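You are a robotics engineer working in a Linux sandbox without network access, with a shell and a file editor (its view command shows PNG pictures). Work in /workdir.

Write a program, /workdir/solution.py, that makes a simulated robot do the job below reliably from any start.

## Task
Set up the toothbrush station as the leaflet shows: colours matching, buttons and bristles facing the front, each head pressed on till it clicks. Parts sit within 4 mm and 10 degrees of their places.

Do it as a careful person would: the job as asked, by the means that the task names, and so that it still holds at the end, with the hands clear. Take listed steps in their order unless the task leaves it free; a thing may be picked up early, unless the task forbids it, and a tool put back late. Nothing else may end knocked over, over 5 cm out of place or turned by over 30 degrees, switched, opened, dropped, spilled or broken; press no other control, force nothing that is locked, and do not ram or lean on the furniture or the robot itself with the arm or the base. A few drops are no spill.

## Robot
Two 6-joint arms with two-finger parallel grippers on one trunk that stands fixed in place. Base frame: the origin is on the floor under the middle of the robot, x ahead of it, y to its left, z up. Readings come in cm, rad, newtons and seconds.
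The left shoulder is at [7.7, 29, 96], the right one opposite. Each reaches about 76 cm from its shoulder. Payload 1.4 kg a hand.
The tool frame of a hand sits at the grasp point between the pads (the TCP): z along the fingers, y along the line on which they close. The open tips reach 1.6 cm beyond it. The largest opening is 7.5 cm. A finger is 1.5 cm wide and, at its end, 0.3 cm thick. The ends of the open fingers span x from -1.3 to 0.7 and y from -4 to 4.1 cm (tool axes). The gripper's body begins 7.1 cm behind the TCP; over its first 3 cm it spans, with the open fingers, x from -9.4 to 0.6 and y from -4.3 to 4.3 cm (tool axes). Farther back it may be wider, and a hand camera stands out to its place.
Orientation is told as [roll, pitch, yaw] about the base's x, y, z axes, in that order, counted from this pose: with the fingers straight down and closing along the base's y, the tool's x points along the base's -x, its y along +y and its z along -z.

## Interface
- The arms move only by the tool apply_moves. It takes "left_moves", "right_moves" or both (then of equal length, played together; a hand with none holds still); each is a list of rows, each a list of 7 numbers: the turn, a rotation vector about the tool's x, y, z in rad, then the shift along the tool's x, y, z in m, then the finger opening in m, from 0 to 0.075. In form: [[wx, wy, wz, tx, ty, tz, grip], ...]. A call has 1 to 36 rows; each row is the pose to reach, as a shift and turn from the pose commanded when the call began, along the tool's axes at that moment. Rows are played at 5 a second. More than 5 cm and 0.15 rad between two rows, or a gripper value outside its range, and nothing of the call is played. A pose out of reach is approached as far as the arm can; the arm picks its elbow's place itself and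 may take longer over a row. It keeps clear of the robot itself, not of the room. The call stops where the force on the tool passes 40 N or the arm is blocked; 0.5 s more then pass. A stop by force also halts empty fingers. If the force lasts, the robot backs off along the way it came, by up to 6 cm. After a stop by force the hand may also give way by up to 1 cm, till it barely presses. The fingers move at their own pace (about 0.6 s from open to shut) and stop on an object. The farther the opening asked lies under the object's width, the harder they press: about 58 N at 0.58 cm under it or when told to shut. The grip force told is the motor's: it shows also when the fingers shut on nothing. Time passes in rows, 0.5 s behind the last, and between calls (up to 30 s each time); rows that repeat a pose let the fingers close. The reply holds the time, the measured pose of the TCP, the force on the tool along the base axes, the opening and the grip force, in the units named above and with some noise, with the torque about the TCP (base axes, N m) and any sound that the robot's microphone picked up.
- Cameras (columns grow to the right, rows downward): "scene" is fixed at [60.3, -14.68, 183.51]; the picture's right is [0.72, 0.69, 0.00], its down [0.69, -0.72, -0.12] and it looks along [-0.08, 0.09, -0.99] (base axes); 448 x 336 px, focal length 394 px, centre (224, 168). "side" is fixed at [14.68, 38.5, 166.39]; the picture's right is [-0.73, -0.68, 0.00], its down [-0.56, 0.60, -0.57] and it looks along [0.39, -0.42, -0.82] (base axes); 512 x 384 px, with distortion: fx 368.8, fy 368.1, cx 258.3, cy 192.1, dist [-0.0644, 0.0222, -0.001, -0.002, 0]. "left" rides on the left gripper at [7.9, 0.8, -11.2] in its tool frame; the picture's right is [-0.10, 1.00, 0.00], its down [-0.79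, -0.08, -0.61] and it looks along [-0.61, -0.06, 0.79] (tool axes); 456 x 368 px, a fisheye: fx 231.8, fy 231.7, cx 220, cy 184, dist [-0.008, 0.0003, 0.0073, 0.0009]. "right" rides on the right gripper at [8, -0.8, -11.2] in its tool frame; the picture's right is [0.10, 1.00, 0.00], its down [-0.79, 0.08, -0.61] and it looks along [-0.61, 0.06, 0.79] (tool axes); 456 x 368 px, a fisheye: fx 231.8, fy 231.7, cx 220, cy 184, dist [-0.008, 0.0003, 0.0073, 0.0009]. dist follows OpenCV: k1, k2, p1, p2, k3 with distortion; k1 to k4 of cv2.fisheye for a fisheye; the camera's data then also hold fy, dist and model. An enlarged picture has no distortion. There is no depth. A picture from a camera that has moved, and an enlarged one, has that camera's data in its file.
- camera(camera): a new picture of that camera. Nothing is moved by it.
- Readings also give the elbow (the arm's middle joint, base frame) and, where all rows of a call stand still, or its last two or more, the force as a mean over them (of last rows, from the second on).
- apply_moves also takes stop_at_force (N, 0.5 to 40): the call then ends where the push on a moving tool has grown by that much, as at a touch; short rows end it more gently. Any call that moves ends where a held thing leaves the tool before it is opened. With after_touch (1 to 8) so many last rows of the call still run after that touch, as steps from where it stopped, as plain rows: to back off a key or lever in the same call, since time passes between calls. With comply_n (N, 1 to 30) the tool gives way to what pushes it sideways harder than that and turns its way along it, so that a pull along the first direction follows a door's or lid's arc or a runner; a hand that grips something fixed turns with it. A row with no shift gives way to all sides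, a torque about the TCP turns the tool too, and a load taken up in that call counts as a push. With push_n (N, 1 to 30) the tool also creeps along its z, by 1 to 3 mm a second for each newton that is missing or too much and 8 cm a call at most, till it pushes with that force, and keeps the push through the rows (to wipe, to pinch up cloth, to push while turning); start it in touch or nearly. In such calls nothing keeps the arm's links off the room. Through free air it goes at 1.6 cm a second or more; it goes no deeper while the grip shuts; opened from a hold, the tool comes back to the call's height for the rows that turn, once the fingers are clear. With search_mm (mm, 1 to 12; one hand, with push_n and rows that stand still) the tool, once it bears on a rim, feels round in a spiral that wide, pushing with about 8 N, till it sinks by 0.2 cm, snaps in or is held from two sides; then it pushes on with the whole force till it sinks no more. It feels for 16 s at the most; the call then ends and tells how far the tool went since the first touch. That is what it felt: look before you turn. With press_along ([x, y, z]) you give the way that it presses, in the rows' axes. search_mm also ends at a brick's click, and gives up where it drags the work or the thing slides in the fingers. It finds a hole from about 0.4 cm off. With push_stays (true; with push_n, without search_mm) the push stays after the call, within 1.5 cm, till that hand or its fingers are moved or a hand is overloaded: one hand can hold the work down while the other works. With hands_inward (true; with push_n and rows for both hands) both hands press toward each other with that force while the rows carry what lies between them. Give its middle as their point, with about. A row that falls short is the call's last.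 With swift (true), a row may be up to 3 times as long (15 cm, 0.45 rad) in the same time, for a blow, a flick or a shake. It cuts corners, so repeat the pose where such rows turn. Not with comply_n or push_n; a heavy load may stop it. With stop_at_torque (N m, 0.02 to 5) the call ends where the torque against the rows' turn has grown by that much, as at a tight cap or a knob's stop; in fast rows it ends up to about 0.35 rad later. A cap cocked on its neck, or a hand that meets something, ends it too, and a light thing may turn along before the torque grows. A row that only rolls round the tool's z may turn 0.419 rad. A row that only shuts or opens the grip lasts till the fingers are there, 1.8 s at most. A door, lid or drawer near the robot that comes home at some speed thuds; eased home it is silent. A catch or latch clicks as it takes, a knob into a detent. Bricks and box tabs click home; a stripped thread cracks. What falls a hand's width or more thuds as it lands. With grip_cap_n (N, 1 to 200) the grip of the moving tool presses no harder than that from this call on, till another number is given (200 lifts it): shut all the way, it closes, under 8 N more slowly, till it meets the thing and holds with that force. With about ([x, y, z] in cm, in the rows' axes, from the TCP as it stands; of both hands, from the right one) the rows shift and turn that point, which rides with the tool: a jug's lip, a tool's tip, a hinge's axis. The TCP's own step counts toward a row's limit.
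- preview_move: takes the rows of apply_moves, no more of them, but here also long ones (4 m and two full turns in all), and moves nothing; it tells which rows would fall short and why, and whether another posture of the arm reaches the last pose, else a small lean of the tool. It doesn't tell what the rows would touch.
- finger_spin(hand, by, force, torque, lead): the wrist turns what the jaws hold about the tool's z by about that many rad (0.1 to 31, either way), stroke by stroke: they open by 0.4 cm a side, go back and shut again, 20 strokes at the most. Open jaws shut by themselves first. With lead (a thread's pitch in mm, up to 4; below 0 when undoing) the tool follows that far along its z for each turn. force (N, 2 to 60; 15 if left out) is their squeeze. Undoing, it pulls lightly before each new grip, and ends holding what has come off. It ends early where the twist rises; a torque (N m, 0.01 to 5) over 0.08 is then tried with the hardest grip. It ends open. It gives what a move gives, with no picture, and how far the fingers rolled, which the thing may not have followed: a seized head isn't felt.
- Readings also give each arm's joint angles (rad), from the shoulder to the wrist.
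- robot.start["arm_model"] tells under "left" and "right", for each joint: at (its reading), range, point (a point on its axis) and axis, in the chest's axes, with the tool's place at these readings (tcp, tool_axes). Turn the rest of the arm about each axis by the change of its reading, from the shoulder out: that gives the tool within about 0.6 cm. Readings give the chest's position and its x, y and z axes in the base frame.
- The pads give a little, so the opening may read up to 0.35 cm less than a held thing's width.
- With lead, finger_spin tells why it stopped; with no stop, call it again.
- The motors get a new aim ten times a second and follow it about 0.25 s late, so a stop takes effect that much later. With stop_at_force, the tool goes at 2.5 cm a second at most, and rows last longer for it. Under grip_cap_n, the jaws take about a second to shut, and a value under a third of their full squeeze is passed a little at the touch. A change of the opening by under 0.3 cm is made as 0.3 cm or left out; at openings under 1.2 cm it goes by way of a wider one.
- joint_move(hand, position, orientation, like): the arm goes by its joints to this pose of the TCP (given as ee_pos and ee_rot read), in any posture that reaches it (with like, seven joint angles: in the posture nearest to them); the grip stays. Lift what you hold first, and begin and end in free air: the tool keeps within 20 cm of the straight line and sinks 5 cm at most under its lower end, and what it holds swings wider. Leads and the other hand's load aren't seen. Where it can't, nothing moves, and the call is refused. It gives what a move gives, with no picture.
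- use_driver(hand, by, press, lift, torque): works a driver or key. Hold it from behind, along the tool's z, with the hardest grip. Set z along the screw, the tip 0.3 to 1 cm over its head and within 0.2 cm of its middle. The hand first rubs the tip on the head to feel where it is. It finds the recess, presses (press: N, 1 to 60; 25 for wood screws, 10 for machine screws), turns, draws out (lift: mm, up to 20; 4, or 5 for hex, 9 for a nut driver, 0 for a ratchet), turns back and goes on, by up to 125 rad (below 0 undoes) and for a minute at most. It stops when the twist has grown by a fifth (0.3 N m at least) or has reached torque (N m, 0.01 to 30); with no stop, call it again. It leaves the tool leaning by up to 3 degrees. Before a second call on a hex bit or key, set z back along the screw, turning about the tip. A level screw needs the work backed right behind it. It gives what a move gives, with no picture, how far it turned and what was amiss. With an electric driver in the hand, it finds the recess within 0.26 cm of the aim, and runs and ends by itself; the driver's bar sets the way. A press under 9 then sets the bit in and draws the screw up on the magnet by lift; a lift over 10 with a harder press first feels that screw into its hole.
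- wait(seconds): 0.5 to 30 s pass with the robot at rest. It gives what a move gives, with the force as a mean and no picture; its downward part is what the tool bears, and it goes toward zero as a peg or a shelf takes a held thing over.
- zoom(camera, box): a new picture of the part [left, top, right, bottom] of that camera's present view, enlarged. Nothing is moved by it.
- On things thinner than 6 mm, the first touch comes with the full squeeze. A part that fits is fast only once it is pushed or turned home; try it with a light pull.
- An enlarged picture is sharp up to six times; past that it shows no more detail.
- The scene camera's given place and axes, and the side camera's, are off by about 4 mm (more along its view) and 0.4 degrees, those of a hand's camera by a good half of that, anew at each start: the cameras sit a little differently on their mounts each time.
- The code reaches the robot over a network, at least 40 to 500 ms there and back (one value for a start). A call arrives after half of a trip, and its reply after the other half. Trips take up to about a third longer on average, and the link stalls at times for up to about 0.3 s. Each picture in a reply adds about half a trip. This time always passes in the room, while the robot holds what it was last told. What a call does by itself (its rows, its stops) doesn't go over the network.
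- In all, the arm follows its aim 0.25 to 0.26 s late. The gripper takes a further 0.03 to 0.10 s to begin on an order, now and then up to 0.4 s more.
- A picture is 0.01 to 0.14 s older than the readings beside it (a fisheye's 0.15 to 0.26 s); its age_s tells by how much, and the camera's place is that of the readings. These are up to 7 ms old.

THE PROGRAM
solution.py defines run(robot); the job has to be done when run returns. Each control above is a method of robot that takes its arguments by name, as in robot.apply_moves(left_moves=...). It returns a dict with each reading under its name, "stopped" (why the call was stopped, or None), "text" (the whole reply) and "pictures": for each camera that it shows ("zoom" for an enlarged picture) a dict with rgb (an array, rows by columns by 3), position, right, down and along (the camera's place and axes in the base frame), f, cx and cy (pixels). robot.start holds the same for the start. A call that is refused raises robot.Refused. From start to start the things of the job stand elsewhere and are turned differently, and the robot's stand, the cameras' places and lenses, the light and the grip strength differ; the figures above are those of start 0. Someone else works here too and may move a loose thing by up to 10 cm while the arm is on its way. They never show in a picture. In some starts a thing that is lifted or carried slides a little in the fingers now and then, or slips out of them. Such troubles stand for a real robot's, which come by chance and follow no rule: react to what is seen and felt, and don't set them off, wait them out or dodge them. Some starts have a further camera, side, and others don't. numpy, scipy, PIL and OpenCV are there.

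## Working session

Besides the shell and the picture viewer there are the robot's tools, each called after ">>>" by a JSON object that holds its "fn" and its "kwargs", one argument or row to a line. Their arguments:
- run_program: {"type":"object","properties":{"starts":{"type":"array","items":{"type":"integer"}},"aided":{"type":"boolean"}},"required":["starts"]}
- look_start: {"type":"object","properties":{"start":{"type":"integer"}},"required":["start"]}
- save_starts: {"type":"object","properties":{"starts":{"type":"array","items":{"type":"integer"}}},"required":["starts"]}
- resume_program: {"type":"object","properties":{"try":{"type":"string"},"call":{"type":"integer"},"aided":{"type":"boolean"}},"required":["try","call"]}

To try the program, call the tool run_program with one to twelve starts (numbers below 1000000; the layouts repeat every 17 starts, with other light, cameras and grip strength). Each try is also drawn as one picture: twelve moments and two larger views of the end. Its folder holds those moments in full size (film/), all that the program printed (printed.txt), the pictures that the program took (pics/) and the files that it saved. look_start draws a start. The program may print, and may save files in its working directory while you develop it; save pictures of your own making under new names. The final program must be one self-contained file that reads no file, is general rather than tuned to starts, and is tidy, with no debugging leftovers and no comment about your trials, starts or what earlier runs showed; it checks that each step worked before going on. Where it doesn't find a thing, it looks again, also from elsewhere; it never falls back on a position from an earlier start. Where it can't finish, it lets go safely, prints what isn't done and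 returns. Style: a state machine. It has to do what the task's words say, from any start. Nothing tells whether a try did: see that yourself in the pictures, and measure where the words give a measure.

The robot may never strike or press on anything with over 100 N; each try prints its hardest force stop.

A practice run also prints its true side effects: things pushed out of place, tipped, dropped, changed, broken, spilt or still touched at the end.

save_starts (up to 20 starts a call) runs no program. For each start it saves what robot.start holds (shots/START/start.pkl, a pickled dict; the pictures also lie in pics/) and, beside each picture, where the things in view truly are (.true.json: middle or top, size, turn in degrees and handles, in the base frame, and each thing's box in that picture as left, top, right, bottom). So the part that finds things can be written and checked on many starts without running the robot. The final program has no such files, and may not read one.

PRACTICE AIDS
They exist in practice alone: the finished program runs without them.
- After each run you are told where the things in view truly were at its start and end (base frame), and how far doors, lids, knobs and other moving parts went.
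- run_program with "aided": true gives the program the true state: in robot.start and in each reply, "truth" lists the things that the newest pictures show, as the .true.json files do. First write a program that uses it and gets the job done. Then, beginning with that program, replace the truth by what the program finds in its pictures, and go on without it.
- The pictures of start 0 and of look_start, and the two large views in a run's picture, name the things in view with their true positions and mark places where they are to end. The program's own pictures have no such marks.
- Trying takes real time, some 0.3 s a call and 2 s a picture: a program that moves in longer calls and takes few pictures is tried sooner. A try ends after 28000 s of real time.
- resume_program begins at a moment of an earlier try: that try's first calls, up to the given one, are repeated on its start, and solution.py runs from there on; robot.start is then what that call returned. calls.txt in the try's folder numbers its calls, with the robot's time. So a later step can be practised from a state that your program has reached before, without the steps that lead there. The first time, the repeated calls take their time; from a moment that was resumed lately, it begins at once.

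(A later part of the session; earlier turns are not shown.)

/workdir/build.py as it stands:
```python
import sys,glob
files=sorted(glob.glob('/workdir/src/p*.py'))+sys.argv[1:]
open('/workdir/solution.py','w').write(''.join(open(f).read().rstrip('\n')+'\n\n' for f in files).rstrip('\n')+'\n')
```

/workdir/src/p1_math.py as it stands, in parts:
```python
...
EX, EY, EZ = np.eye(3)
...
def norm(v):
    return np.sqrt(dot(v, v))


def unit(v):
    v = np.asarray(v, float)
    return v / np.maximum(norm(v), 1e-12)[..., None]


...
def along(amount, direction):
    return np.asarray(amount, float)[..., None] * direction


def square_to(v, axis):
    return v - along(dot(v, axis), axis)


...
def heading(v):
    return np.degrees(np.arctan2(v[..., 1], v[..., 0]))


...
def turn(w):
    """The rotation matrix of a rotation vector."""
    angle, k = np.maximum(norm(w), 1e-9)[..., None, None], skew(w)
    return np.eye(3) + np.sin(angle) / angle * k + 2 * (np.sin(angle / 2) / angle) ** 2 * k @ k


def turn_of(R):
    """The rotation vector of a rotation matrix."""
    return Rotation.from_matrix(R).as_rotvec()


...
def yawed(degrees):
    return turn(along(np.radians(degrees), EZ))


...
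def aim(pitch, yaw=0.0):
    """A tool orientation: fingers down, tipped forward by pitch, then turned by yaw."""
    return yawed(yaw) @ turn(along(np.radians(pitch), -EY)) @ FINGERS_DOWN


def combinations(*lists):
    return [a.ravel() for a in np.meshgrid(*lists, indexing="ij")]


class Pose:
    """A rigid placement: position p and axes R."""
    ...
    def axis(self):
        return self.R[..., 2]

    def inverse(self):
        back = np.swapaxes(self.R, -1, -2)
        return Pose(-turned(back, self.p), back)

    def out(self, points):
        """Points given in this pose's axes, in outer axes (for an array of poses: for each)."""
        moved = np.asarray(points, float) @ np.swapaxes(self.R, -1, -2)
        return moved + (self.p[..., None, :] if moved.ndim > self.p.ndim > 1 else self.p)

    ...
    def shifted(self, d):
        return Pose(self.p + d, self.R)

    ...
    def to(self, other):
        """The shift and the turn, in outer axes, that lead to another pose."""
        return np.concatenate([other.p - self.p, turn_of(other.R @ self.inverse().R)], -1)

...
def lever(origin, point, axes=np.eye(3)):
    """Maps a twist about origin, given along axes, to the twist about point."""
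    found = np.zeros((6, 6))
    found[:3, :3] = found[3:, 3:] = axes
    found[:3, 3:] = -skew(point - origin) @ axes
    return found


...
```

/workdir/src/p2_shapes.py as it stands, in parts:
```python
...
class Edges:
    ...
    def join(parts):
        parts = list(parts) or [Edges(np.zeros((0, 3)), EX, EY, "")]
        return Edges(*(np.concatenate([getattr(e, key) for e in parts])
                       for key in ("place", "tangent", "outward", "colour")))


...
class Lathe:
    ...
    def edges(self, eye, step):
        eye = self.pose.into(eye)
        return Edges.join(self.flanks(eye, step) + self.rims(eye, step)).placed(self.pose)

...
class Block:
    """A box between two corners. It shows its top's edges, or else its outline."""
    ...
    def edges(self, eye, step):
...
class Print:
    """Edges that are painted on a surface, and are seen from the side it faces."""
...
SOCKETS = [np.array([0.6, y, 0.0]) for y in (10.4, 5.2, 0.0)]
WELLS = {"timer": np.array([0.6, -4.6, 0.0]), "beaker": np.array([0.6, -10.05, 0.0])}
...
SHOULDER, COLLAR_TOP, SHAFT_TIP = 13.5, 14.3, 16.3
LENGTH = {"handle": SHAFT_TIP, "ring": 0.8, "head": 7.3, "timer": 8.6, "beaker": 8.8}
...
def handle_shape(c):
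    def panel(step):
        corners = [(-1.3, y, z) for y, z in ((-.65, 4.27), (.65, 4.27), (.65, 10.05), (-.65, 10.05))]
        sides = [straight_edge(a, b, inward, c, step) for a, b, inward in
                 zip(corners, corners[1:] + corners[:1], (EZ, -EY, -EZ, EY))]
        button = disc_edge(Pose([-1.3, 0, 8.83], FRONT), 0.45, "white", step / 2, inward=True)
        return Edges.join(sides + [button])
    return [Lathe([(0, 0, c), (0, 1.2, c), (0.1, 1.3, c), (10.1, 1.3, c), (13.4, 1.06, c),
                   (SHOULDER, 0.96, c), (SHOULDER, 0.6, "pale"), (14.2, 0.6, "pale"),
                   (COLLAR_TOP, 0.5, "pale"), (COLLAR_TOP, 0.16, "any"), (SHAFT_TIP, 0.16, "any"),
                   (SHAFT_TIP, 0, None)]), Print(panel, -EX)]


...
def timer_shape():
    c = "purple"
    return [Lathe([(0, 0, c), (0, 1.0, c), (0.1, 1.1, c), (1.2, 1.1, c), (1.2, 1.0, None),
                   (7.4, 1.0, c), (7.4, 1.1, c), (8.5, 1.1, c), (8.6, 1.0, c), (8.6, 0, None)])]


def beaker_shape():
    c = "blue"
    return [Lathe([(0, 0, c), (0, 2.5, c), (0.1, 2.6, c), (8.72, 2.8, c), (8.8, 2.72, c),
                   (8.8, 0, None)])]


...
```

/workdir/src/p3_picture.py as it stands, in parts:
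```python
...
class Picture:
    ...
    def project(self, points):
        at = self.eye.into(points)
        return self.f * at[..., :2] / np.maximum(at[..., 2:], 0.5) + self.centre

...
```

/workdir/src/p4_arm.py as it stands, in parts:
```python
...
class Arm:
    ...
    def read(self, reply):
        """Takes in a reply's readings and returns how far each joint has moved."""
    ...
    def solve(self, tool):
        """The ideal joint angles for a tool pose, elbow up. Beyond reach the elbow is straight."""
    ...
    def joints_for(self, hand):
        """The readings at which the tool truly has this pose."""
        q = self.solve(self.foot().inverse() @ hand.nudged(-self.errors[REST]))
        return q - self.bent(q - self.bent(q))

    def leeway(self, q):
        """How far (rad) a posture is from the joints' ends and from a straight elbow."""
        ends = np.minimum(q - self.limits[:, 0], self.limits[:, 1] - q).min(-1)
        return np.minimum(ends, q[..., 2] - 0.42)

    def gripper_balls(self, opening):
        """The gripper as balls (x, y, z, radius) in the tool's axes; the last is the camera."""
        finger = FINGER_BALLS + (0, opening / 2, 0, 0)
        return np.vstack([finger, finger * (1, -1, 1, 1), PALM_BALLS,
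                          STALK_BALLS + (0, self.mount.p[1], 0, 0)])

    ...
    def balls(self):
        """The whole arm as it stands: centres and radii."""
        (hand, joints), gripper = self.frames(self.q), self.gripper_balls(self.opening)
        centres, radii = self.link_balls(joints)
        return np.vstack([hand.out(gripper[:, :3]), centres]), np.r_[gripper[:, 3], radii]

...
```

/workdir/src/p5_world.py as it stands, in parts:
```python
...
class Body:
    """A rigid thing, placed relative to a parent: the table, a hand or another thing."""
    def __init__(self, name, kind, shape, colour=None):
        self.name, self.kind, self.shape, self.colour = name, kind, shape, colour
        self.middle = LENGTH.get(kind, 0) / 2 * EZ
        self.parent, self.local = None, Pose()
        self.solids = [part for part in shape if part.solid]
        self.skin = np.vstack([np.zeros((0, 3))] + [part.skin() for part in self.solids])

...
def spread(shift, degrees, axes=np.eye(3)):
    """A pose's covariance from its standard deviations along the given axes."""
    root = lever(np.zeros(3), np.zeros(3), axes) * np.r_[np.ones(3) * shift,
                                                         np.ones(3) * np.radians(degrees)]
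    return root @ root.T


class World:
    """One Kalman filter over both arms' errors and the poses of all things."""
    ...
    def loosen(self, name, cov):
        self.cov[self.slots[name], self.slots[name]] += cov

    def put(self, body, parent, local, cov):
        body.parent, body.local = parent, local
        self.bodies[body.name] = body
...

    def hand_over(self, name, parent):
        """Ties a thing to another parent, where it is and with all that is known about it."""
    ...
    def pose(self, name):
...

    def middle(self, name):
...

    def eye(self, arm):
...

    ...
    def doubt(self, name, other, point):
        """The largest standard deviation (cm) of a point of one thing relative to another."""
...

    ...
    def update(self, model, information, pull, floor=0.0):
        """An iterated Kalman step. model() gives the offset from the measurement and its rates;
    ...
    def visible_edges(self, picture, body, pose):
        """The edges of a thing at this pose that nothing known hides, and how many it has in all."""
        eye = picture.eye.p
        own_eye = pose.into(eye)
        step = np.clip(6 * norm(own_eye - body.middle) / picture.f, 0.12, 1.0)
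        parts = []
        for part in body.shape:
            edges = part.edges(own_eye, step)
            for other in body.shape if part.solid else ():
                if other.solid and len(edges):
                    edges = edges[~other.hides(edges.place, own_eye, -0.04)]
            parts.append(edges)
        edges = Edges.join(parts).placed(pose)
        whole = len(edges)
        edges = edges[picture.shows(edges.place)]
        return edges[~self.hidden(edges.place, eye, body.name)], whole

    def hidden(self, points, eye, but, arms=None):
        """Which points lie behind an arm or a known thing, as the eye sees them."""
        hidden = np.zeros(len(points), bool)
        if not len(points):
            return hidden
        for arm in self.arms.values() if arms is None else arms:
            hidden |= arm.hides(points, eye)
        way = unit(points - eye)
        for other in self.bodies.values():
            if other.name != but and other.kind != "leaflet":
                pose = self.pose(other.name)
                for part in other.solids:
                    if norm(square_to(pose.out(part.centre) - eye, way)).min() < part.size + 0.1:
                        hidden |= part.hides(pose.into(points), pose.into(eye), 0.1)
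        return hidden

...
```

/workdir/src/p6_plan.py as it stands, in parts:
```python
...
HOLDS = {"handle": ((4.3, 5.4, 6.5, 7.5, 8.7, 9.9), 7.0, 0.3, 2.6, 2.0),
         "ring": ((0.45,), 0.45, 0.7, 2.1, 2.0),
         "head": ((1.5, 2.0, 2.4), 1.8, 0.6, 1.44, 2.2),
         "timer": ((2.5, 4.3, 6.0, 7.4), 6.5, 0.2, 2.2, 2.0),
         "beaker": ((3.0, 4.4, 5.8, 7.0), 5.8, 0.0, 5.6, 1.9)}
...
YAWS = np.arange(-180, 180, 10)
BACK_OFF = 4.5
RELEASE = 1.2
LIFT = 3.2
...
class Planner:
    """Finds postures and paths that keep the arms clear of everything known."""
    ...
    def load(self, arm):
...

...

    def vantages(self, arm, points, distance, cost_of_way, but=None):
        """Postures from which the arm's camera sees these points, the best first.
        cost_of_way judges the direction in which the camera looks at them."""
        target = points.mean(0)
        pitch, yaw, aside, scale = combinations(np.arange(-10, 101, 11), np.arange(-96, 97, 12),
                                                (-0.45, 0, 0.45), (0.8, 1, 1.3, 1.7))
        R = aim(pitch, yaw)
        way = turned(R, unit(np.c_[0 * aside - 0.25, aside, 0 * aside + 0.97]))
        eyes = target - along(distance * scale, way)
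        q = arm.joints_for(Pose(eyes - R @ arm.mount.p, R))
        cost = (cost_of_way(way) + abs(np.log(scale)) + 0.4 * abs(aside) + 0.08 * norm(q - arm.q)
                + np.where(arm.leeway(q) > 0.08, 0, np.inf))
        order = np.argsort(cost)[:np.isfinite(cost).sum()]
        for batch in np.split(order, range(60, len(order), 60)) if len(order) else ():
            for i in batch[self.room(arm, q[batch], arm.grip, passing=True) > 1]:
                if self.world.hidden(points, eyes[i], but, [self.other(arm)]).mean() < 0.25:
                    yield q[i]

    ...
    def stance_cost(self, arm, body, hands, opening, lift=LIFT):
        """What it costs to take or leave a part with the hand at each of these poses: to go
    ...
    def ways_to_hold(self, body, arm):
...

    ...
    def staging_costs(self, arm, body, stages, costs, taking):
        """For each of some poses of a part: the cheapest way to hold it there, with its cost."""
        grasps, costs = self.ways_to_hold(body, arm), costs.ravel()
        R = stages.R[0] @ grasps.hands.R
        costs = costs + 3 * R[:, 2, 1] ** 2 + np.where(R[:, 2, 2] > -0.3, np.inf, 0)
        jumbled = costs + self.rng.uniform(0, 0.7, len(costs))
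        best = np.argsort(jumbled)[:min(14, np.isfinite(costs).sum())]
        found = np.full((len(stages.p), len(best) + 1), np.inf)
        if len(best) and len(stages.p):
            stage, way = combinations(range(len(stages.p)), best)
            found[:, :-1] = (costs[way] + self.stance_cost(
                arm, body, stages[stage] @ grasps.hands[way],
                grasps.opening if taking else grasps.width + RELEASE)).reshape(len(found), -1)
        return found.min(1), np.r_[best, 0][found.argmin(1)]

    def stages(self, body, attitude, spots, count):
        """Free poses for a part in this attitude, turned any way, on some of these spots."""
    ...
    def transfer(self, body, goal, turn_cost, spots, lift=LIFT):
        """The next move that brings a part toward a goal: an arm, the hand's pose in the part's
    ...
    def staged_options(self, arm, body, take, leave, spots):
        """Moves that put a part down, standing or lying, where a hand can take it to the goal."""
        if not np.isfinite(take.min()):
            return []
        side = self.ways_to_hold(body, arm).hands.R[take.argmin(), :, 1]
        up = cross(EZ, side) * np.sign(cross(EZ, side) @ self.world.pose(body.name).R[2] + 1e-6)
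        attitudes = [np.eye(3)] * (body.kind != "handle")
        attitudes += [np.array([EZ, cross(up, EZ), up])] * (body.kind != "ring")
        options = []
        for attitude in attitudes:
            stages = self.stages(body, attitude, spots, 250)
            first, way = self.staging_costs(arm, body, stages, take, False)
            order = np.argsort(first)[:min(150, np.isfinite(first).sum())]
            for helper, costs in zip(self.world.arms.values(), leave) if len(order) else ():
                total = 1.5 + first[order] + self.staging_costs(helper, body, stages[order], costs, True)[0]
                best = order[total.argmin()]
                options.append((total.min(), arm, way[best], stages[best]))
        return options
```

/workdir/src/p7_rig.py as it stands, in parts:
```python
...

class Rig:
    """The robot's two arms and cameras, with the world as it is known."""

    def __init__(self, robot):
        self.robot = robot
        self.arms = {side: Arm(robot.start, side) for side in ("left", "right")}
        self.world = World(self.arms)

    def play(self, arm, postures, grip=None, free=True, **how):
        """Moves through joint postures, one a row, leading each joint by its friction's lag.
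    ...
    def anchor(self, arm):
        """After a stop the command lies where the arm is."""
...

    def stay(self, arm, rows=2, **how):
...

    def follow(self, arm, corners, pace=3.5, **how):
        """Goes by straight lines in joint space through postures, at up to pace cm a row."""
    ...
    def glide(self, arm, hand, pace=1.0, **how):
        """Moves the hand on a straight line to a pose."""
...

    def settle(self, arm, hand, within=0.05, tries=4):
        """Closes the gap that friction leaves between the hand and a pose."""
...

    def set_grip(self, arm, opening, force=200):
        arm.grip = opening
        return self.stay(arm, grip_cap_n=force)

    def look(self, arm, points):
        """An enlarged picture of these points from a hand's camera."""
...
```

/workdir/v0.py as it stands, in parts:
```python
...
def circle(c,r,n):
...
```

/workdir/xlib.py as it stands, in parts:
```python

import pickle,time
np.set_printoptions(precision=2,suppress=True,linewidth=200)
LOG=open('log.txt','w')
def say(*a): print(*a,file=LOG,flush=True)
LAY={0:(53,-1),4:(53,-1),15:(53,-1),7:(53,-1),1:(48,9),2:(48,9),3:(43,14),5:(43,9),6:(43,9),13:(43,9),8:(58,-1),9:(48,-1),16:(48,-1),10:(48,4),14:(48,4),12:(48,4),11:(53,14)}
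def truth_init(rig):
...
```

```bash
cd /workdir && python3 - <<'E'
s=open('/workdir/src/p6_plan.py').read()
a=s.index("        R = stages.R[0] @ grasps.hands.R"); b=s.index("        jumbled =")
s=s[:a]+'''        live, balls = np.flatnonzero(np.isfinite(costs)), arm.gripper_balls(grasps.opening)
        hands = stages[0] @ grasps.hands[live]
        lowest = (hands.out(balls[:, :3])[..., 2] - balls[:, 3]).min(1) - stages[0].out(body.skin)[:, 2].min()
        costs[live] += np.where((hands.axis[:, 2] < -0.3) & (lowest > 0.15), 6 * hands.R[:, 2, 1] ** 2, np.inf)
'''+s[b:]
s=s.replace("self.ways_to_hold(body, arm), costs.ravel()","self.ways_to_hold(body, arm), costs.flatten()").replace("if len(best) and len(stages.p):","if len(best):")
s=s.replace("""            stages = self.stages(body, attitude, spots, 250)
""","""            stages = self.stages(body, attitude, spots, 250)
            if not len(stages.p):
                continue
""")
open('/workdir/src/p6_plan.py','w').write(s)
s=open('/workdir/src/p2_shapes.py').read()
s=s.replace('''(SHAFT_TIP, 0, None)]), Print(panel, -EX)]''','''(SHAFT_TIP, 0, None)]), Print(panel, -EX),
            Block([-1.5, -0.3, 8.4], [-1.2, 0.3, 9.3])]''')
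s=s.replace("np.vstack([np.zeros((0, 3))]","np.vstack([np.zeros((0, 3))]")
open('/workdir/src/p2_shapes.py','w').write(s)
s=open('/workdir/src/p7_rig.py').read()
s=s.replace('''        self.world = World(self.arms)
''','''        self.world = World(self.arms)
        self.planner = Planner(self.world)
''')
s=s.replace('''class Rig:''','''class Setback(Exception):
    """A step has not gone as planned."""


class Rig:''')
s=s.replace('''    def set_grip(''','''    def travel(self, arm, q, grip=None):
        """Goes to a posture by a clear path, with the other arm out of the way if need be."""
        opening = max(arm.opening, grip or 0)
        route = self.planner.route(arm, q, opening)
        other = self.planner.other(arm)
        if route is None and norm(other.q - self.parking(other)) > 0.1:
            way = self.planner.route(other, self.parking(other), other.opening)
            if way is not None:
                self.follow(other, way)
                route = self.planner.route(arm, q, opening)
        if route is None:
            raise Setback("there is no clear path for the %s arm" % arm.side)
        loaded = self.planner.load(arm) is not None
        reply = self.follow(arm, route, 2.5 if loaded else 3.5, grip=grip)
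        if reply["stopped"] or abs(arm.q - q).max() > 0.06:
            raise Setback("the %s arm was stopped on its way" % arm.side)

    @staticmethod
    def parking(arm):
        return arm.solve(Pose([28, arm.sign * 42, 105], aim(20, arm.sign * 25)))

    def park(self, arm):
        if norm(arm.q - self.parking(arm)) > 0.1:
            self.travel(arm, self.parking(arm))

    def set_grip(''')
s+='''
    def see(self, arm, names, margin=0.5, also=True):
        """Pictures these things and measures them. Returns their matches."""
        world, points = self.world, []
        for name in names:
            skin = world.pose(name).out(world.bodies[name].skin)
            pad = margin + min(2.5 * world.doubt(name, arm.side, world.middle(name)), 3)
            points += [skin + pad * way for way in np.vstack([np.eye(3), -np.eye(3)])]
        return self.measure(arm, self.look(arm, np.vstack(points)), names, also)

    def measure(self, arm, picture, names, also=True):
        world = self.world
        order = sorted((b for b in world.bodies.values() if b.shape and (also or b.name in names)),
                       key=lambda b: (b.kind not in ("station", "board"), b.name not in names))
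        return {b.name: world.measure(picture, arm, b.name) for b in order}

    def view(self, arm, points, distance, cost_of_way, but=None):
        """Brings a camera to where it sees these points. False if there is no such place."""
        for q, _ in zip(self.planner.vantages(arm, points, distance, cost_of_way, but), range(4)):
            route = self.planner.route(arm, q, arm.opening)
            if route is not None:
                return not self.follow(arm, route)["stopped"]
        return False
'''
open('/workdir/src/p7_rig.py','w').write(s)
E
cat > src/p8_skills.py <<'E'

# -------------------------------------------------------------------- skills

GRIP_FORCE = {"handle": 35, "ring": 7, "head": 50, "timer": 15, "beaker": 15}


class Worker(Rig):
    """Takes parts and puts them down."""

    def take(self, arm, body, grasp):
        world, name = self.world, body.name
        width, spare = HOLDS[body.kind][3:]

        def hand(back=0.0):
            return world.pose(name) @ grasp @ Pose(-back * EZ)
        self.travel(arm, arm.joints_for(hand(BACK_OFF)), width + spare)
        if not self.see(arm, [name], 2.0)[name].ok:
            raise Setback("the %s is not where it was" % name)
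        self.glide(arm, hand(BACK_OFF - 1))
        if self.glide(arm, hand(), stop_at_force=12)["stopped"]:
            raise Setback("the hand met something beside the %s" % name)
        self.see(arm, [name], 1.0)
        self.settle(arm, hand(), 0.07, 2)
        self.set_grip(arm, 0.0, GRIP_FORCE[body.kind])
        self.attach(arm, body)
        self.glide(arm, arm.hand().shifted(LIFT * EZ), 0.7)
        self.see(arm, [name])

    def attach(self, arm, body):
        """The fingers have shut on a part: it rides with the hand, centred between them."""
        world = self.world
        world.hand_over(body.name, arm.side)
        world.loosen(body.name, spread([0.03, 0.3, 0.03], [2, 1.0, 2])
                     + spread(0, [0, 0, 3], body.local.R))
        ends = np.array([-1, 1]) * max(body.middle[2], 1.5)

        def model():
            points = body.local.out(body.middle + along(ends, EZ))
            A = np.zeros((2, len(world.cov)))
            A[:, world.slots[body.name]] = [lever(points.mean(0), point)[1] for point in points]
            return points[:, 1], A
        world.update(model, np.eye(2) / 0.03 ** 2, np.zeros(2))

    def watch(self, arm, point, radius, names):
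        """Has the other hand's camera look across the working hand's line of sight."""
        other, world = self.planner.other(arm), self.world
        sight = unit(square_to(point - world.eye(arm).p, EZ))
        points = point + radius * np.vstack([np.eye(3), -np.eye(3)]) / 3
        return self.view(other, points, 17, lambda way: 2 * (way @ sight) ** 2 + 3 * (way[:, 2] + 0.4) ** 2,
                         names)

    def release(self, arm, body):
        world = self.world
        self.set_grip(arm, HOLDS[body.kind][3] + RELEASE)
        world.hand_over(body.name, "station")
        world.loosen(body.name, spread(0.15, 2.0))
        self.glide(arm, arm.hand() @ Pose(-BACK_OFF * EZ))
E
sed -i 's/if other.name != but and other.kind/if other.name not in but and other.kind/; s/self.hidden(edges.place, eye, body.name)/self.hidden(edges.place, eye, [body.name])/' src/p5_world.py; sed -i 's/but=None/but=()/' src/p6_plan.py src/p7_rig.py
python3 - <<'E'
s=open('/workdir/xlib.py').read()
a=s.index("SIGHT="); s=s[:a]+'''    
def truth_loose(rig,xc):
    W=rig.world
    for t in rig.robot.start['truth']:
        for k,S in(('timer',timer_shape()),('beaker',beaker_shape())):
            if k in t['name']:
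                sg=1 if t['centre'][0]>xc else -1; R=turn(sg*np.radians(t['tilt'])*EY)
                W.put(Body(k,k,S),'table',Pose(t['centre']-R[:,2]*LENGTH[k]/2-74*EZ,R),spread([.3,.3,.05],[1,1,1] if t['tilt']<5 else 6))
SIGHT=unit([-0.25,0,0.97])
def viewing(arm,target,R,dist): return Pose(target-R@(arm.mount.p+dist*SIGHT),R)
def ball(c,r): return c+r*np.vstack([np.eye(3),-np.eye(3)])
def calibrate(rig,arm,n=5):
    W=rig.world; C=W.pose('station').p; rng=np.random.default_rng(1); k=0
    while k<n:
        R=aim(rng.uniform(-5,55),rng.uniform(-70,70))@yawed(rng.uniform(-25,25))
        H=viewing(arm,C+[0,arm.sign*rng.uniform(-4,16),0],R,rng.uniform(24,38)); q=arm.joints_for(H)
        if arm.leeway(q)<.1 or H.p[0]<29 or H.p[2]<90 or H.out(arm.mount.p)[2]<91: continue
        rig.travel(arm,q); k+=1
        rig.measure(arm,rig.look(arm,ball(C+[0,arm.sign*8,0],24)),['station','board'],k>2)
'''
open('/workdir/xlib.py','w').write(s.replace("LOG=open('log.txt','w')\ndef say(*a): print(*a,file=LOG,flush=True)\n","").replace("import pickle,time\nnp.set_printoptions(precision=2,suppress=True,linewidth=200)\n",""))
E
cat > dev.py <<'E'

import pickle,time,traceback
np.set_printoptions(precision=2,suppress=True,linewidth=250)
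LOG=open('log.txt','w'); STATE={'call':0,'pic':0,'truth':None,'t0':time.time(),'data':None}
def say(*a): print(*a,file=LOG,flush=True)
class Tap:
    def __init__(s,r): s.r=r; s.start=r.start; s.Refused=r.Refused
    def __getattr__(s,k):
        def f(**kw):
            r=getattr(s.r,k)(**kw); STATE['call']+=1
            if 'truth' in r and r.get('pictures'): STATE['truth']=r['truth']
            if k=='zoom': STATE['data']=r['pictures']['zoom']
            if k in('apply_moves','wait'):
                h='left' if 'left_moves' in kw else 'right'; rows=kw.get(h+'_moves',[[0]*7])
                extra={a:b for a,b in r.items() if not a.startswith(('left_','right_','chest')) and a not in('t','text','pictures','stopped','truth')}
                say('  #%d t%.0f %s n%d d%.2f g%.2f'%(STATE['call'],r['t'],h[0],len(rows),100*norm(np.array(rows[-1][3:6])),100*rows[-1][6]),{a:b for a,b in kw.items() if 'moves' not in a} or '',np.array(r[h+'_ee_pos']),'F',np.array(r[h+'_force']),'op',r[h+'_opening'],r[h+'_grasp_force'],('STOP '+r['stopped']) if r['stopped'] else '',extra or '')
            return r
        return f
def snapshot(W):
    return dict(arms={h:(a.q.copy(),a.errors.copy(),a.opening) for h,a in W.arms.items()},cov=W.cov.astype(np.float32),slots=dict(W.slots),bodies=[(b.name,b.kind,b.colour,b.parent,b.local.p.copy(),b.local.R.copy()) for b in W.bodies.values()])
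_wm=World.measure
def _measure(self,picture,arm,name,*a,**k):
    e=self.eye(arm); m=_wm(self,picture,arm,name,*a,**k); e2=picture.eye; picture.eye=e
    if len(m.edges): m.px=picture.project(m.edges.place)
    picture.eye=e2; return m
World.measure=_measure
_look=Rig.look
def _l(self,arm,points):
    p=_look(self,arm,points); STATE['pic']+=1; p.number=STATE['pic']
    d={k:v for k,v in STATE['data'].items() if k!='rgb'}
    pickle.dump((arm.side,STATE['call'],d,snapshot(self.world),STATE['truth']),open('s%03d.pkl'%p.number,'wb')); cv2.imwrite('s%03d.png'%p.number,STATE['data']['rgb'][:,:,::-1])
    return p
Rig.look=_l
_rm=Rig.measure
def _m(self,arm,p,names,*a,**k):
    W=self.world; before=arm.hand(); mid={n:W.middle(n)-W.pose('station').p for n in names if n in W.bodies and 'station' in W.bodies}
    M=_rm(self,arm,p,names,*a,**k); d=before.to(arm.hand())
    say('v%03d #%d'%(p.number,STATE['call']),arm.side[0],'f%d'%p.f,'hand %.2f %.2f'%(norm(d[:3]),np.degrees(norm(d[3:]))),' '.join('%s%s:%.2f/%.0f/%d'%('*'*(n in names),n.replace(' ','_'),m.quality,m.surprise,len(m.edges)) for n,m in M.items() if len(m.edges) or n in names),' '.join('%s d%s'%(n[:9],10*(W.middle(n)-W.pose('station').p-c)) for n,c in mid.items() if n in W.bodies and n not in('station','board')))
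    im=cv2.resize(np.uint8(np.clip(p.rgb[:,:,::-1]*255,0,255)),None,fx=1.5,fy=1.5,interpolation=cv2.INTER_CUBIC)
    for m in M.values():
        for u,g in zip(getattr(m,'px',()),m.good):
            cv2.circle(im,tuple(np.round(((u+.5)*1.5-.5)*16).astype(int)),16,((0,255,0) if m.ok else (255,255,0)) if g else (0,0,255),-1,cv2.LINE_AA,4)
    cv2.imwrite('v%03d.jpg'%p.number,im); return M
Rig.measure=_m
_run=run
def run(robot):
    pickle.dump(dict(robot.start),open('start.pkl','wb'))
    try: _run(Tap(robot))
    except Exception: say(traceback.format_exc()); raise
    finally: say('real',time.time()-STATE['t0'],'cpu',time.process_time())
E
cat > x3.py <<'E'
def run(robot):
    w=Worker(robot); W=w.world; P=w.planner; L,R=w.arms['left'],w.arms['right']
    xc,yc=truth_init(w); truth_loose(w,xc)
    w.park(R); calibrate(w,L,5); w.park(L); calibrate(w,R,5); w.park(R)
    B=W.pose('board'); x,y=combinations(np.arange(-19,10,2.),np.arange(-38,39,2.)); spots=B.out(np.c_[x,y,np.where(x<-10,-1.2,0)])
    def true(kind):
        say('TRUTH',[(t['name'][-6:],t['centre'],t['yaw'],t['tilt']) for t in STATE['truth'] if kind in t['name'] and 'centre' in t])
    def job(name,base,local,entry):
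        b=W.bodies[name]; goal=lambda: W.pose(base)@local
        tc={'handle':np.where(YAWS==0,0,6+abs(YAWS)*.05),'head':np.where(YAWS==0,0,np.inf)}.get(b.kind,0*YAWS)
        for leg in range(3):
            a,G,stage=P.transfer(b,goal(),tc,spots,entry+1)
            say('=====',name,a.side,'s%.1f p%.0f y%.0f'%(G.out([0,0,HOLDS[b.kind][2]])[2],np.degrees(np.arctan2(-G.R[2,0],-G.R[2,2])),heading(G.R[:,1])-90),stage and (stage.p,stage.axis))
            o=P.other(a); w.park(o); w.take(a,b,G); say('in hand',(G@b.local).p,np.degrees(turn_of((G@b.local).R)))
            if stage is not None:
                H=lambda h: stage.shifted(h*EZ)@b.local.inverse()
                w.travel(a,a.joints_for(H(LIFT))); w.see(a,[name],4); w.glide(a,H(.5)); w.glide(a,H(-.1),.3,stop_at_force=5,free=False); w.release(a,b); w.see(a,[name],2); true(b.kind); w.stay(a,10); w.see(a,[name],2); true(b.kind)
                continue
            c=P.stance_cost(a,b,goal()@Pose(R=yawed(YAWS))@b.local.inverse(),HOLDS[b.kind][3]+RELEASE,entry+1)+tc; Y=Pose(R=yawed(YAWS[c.argmin()])); say('yaw',YAWS[c.argmin()],c.min())
            H=lambda h: (goal()@Y).shifted(h*EZ)@b.local.inverse()
            w.travel(a,a.joints_for(H(entry+1)))
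            pt=goal().p+(entry+.5)*EZ; ok=w.watch(a,pt,2,[name,base]); say('watch',ok,W.eye(o).p-pt)
            def both(h):
                for arm in (a,o) if ok else (a,):
                    w.measure(arm,w.look(arm,np.vstack([ball(pt,4),W.pose(name).out(b.skin)])),[name,base])
                say('miss',10*(W.pose(name).p-goal().p),'doubt %.2f'%(10*W.doubt(name,base,pt)),'tilt',W.pose(name).axis)
            both(1); w.glide(a,H(entry+.35),.4); w.settle(a,H(entry+.35),.05,2); both(0); true(b.kind); w.settle(a,H(entry+.3),.05,3)
            say('miss',10*(W.pose(name).p-goal().p))
            r=w.glide(a,H(-.1 if b.kind!='head' else -.0),.3,stop_at_force=8,free=False); both(0); true(b.kind)
            if b.kind=='head':
                r=w.stay(a,25,push_n=25,press_along=(a.hand().R.T@-EZ).tolist()); say(r['text']); w.anchor(a); both(0); true(b.kind)
            w.release(a,b); both(0); true(b.kind); w.glide(a,a.hand().shifted(3*EZ)); return
    St=lambda s: Pose(s-2.5*EZ)
    job('yellow handle','station',St(SOCKETS[2]),2.6)
    job('yellow ring','yellow handle',Pose(SHOULDER*EZ),2.8)
    job('head 1','yellow handle',Pose(COLLAR_TOP*EZ),2.0)
    job('timer','station',St(WELLS['timer']),2.6)
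    job('beaker','station',St(WELLS['beaker']),2.6)
E
python3 build.py xlib.py x3.py dev.py; python3 a7.py 0 2 | grep -v "ring\|head"
```

```text
layout 0 (53, -1) ['timer', 'beaker']
  yellow handle  | l s5.4 p95 y0 -> [32. 25. 75.] ax [-0. -1.  0.] | l s8.0 p55 y0  5.7s
  pink handle    | l s5.4 p95 y0 -> [34. 23. 75.] ax [ 0. -1.  0.] | l s8.0 p55 y0  3.1s
  teal handle    | l s5.4 p95 y0 -> [36. 13. 75.] ax [-0.4 -0.9  0. ] | l s8.0 p55 y0  2.7s
  timer          | r s6.0 p45 y-50  3.0s
  beaker         | r s5.8 p20 y-80  2.4s
layout 2 (48, 9) ['timer', 'beaker']
  yellow handle  | l s10.0 p85 y20  3.7s
  pink handle    | l s5.5 p85 y0 -> [29. 23. 75.] ax [ 0. -1.  0.] | l s8.0 p55 y0  2.7s
  teal handle    | l s5.5 p85 y0 -> [27. 21. 75.] ax [ 0.1 -1.   0. ] | l s8.0 p55 y0  2.9s
  timer          | r s5.4 p130 y0 -> [ 33. -21.  75.] ax [0.1 1.  0. ] | l s6.8 p-45 y-180  4.4s
  beaker         | r s5.8 p20 y-70  1.9s
```

>>> {"fn": "run_program", "kwargs": {
  "starts": [0],
  "aided": true
}}

```text
start 0: the program crashed; ended at 139 s after 76 calls; force stops 0; side effects: none; picture: runs/011_start0/film.png
truly, at the start (base frame, cm): toothbrush handle middle [53.0, 26.4, 77.0], turned -90.0 degrees; name ring middle [47.0, -19.5, 76.5], turned -90.0 degrees; toothbrush handle middle [53.0, 20.2, 77.0], turned -90.0 degrees; name ring middle [59.0, -19.5, 76.5], turned -90.0 degrees; toothbrush handle middle [53.0, 32.6, 77.0], turned -90.0 degrees; name ring middle [53.0, -19.5, 76.5], turned -90.0 degrees; sand timer middle [64.8, -32.9, 78.3], turned -176.0 degrees; rinsing beaker middle [49.3, -31.9, 79.6], turned -19.0 degrees; brush head middle [58.8, -26.0, 78.9], turned -80.0 degrees; brush head middle [52.8, -26.0, 78.9], turned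 -98.0 degrees; brush head middle [46.8, -26.0, 78.9], turned -86.0 degrees; toothbrush station middle [52.0, -1.0, 76.7], turned -90.0 degrees; toothbrush board middle [53.0, -1.0, 75.4], turned -90.0 degrees
truly, at the end (base frame, cm): toothbrush handle middle [53.0, 26.4, 77.0], turned -90.0 degrees; name ring middle [47.0, -19.5, 76.5], turned -90.0 degrees; toothbrush handle middle [53.0, 20.2, 77.0], turned -90.0 degrees; name ring middle [59.0, -19.5, 76.5], turned -90.0 degrees; toothbrush handle middle [52.7, -1.0, 84.3], turned -89.0 degrees; name ring middle [53.0, -19.5, 76.5], turned -90.0 degrees; sand timer middle [64.8, -32.9, 78.3], turned -176.0 degrees; rinsing beaker middle [49.3, -31.9, 79.6], turned -19.0 degrees; brush head middle [58.8, -26.0, 78.9], turned -80.0 degrees; brush head middle [52.8, -26.0, 78.9], turned -98.0 degrees; brush head middle [46.8, -26.0, 78.9], turned -86.0 degrees; toothbrush station middle [52.0, -1.0, 76.7], turned -90.0 degrees; toothbrush board middle [53.0, -1.0, 75.4], turned -90.0 degrees; toothbrush leaflet middle [76.9, -4.5, 87.3], turned -93.0 degrees; bathroom door middle [5.0, 66.9, 99.9], turned to 0.0 degrees (shut 0.0, open 100.0)
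truly, parts that move: bathroom door turns from 0 (shut) to 100 (open) degrees: 0 at the start, 0 to 0 on the way, 0 at the end
Traceback (most recent call last):
  File "solution.py", line 1560, in run
    try: _run(Tap(robot))
         ~~~~^^^^^^^^^^^^
  File "solution.py", line 1508, in run
    job('yellow ring','yellow handle',Pose(SHOULDER*EZ),2.8)
    ~~~^^^^^^^^^^^^^^^^^^^^^^^^^^^^^^^^^^^^^^^^^^^^^^^^^^^^^
  File "solution.py", line 1487, in job
    o=P.other(a); w.park(o); w.take(a,b,G); say('in hand',(G@b.local).p,np.degrees(turn_of((G@b.local).R)))
                             ~~~~~~^^^^^^^
  File "solution.py", line 1399, in take
    raise Setback("the %s is not where it was" % name)
<run_path>.Setback: the yellow ring is not where it was
```

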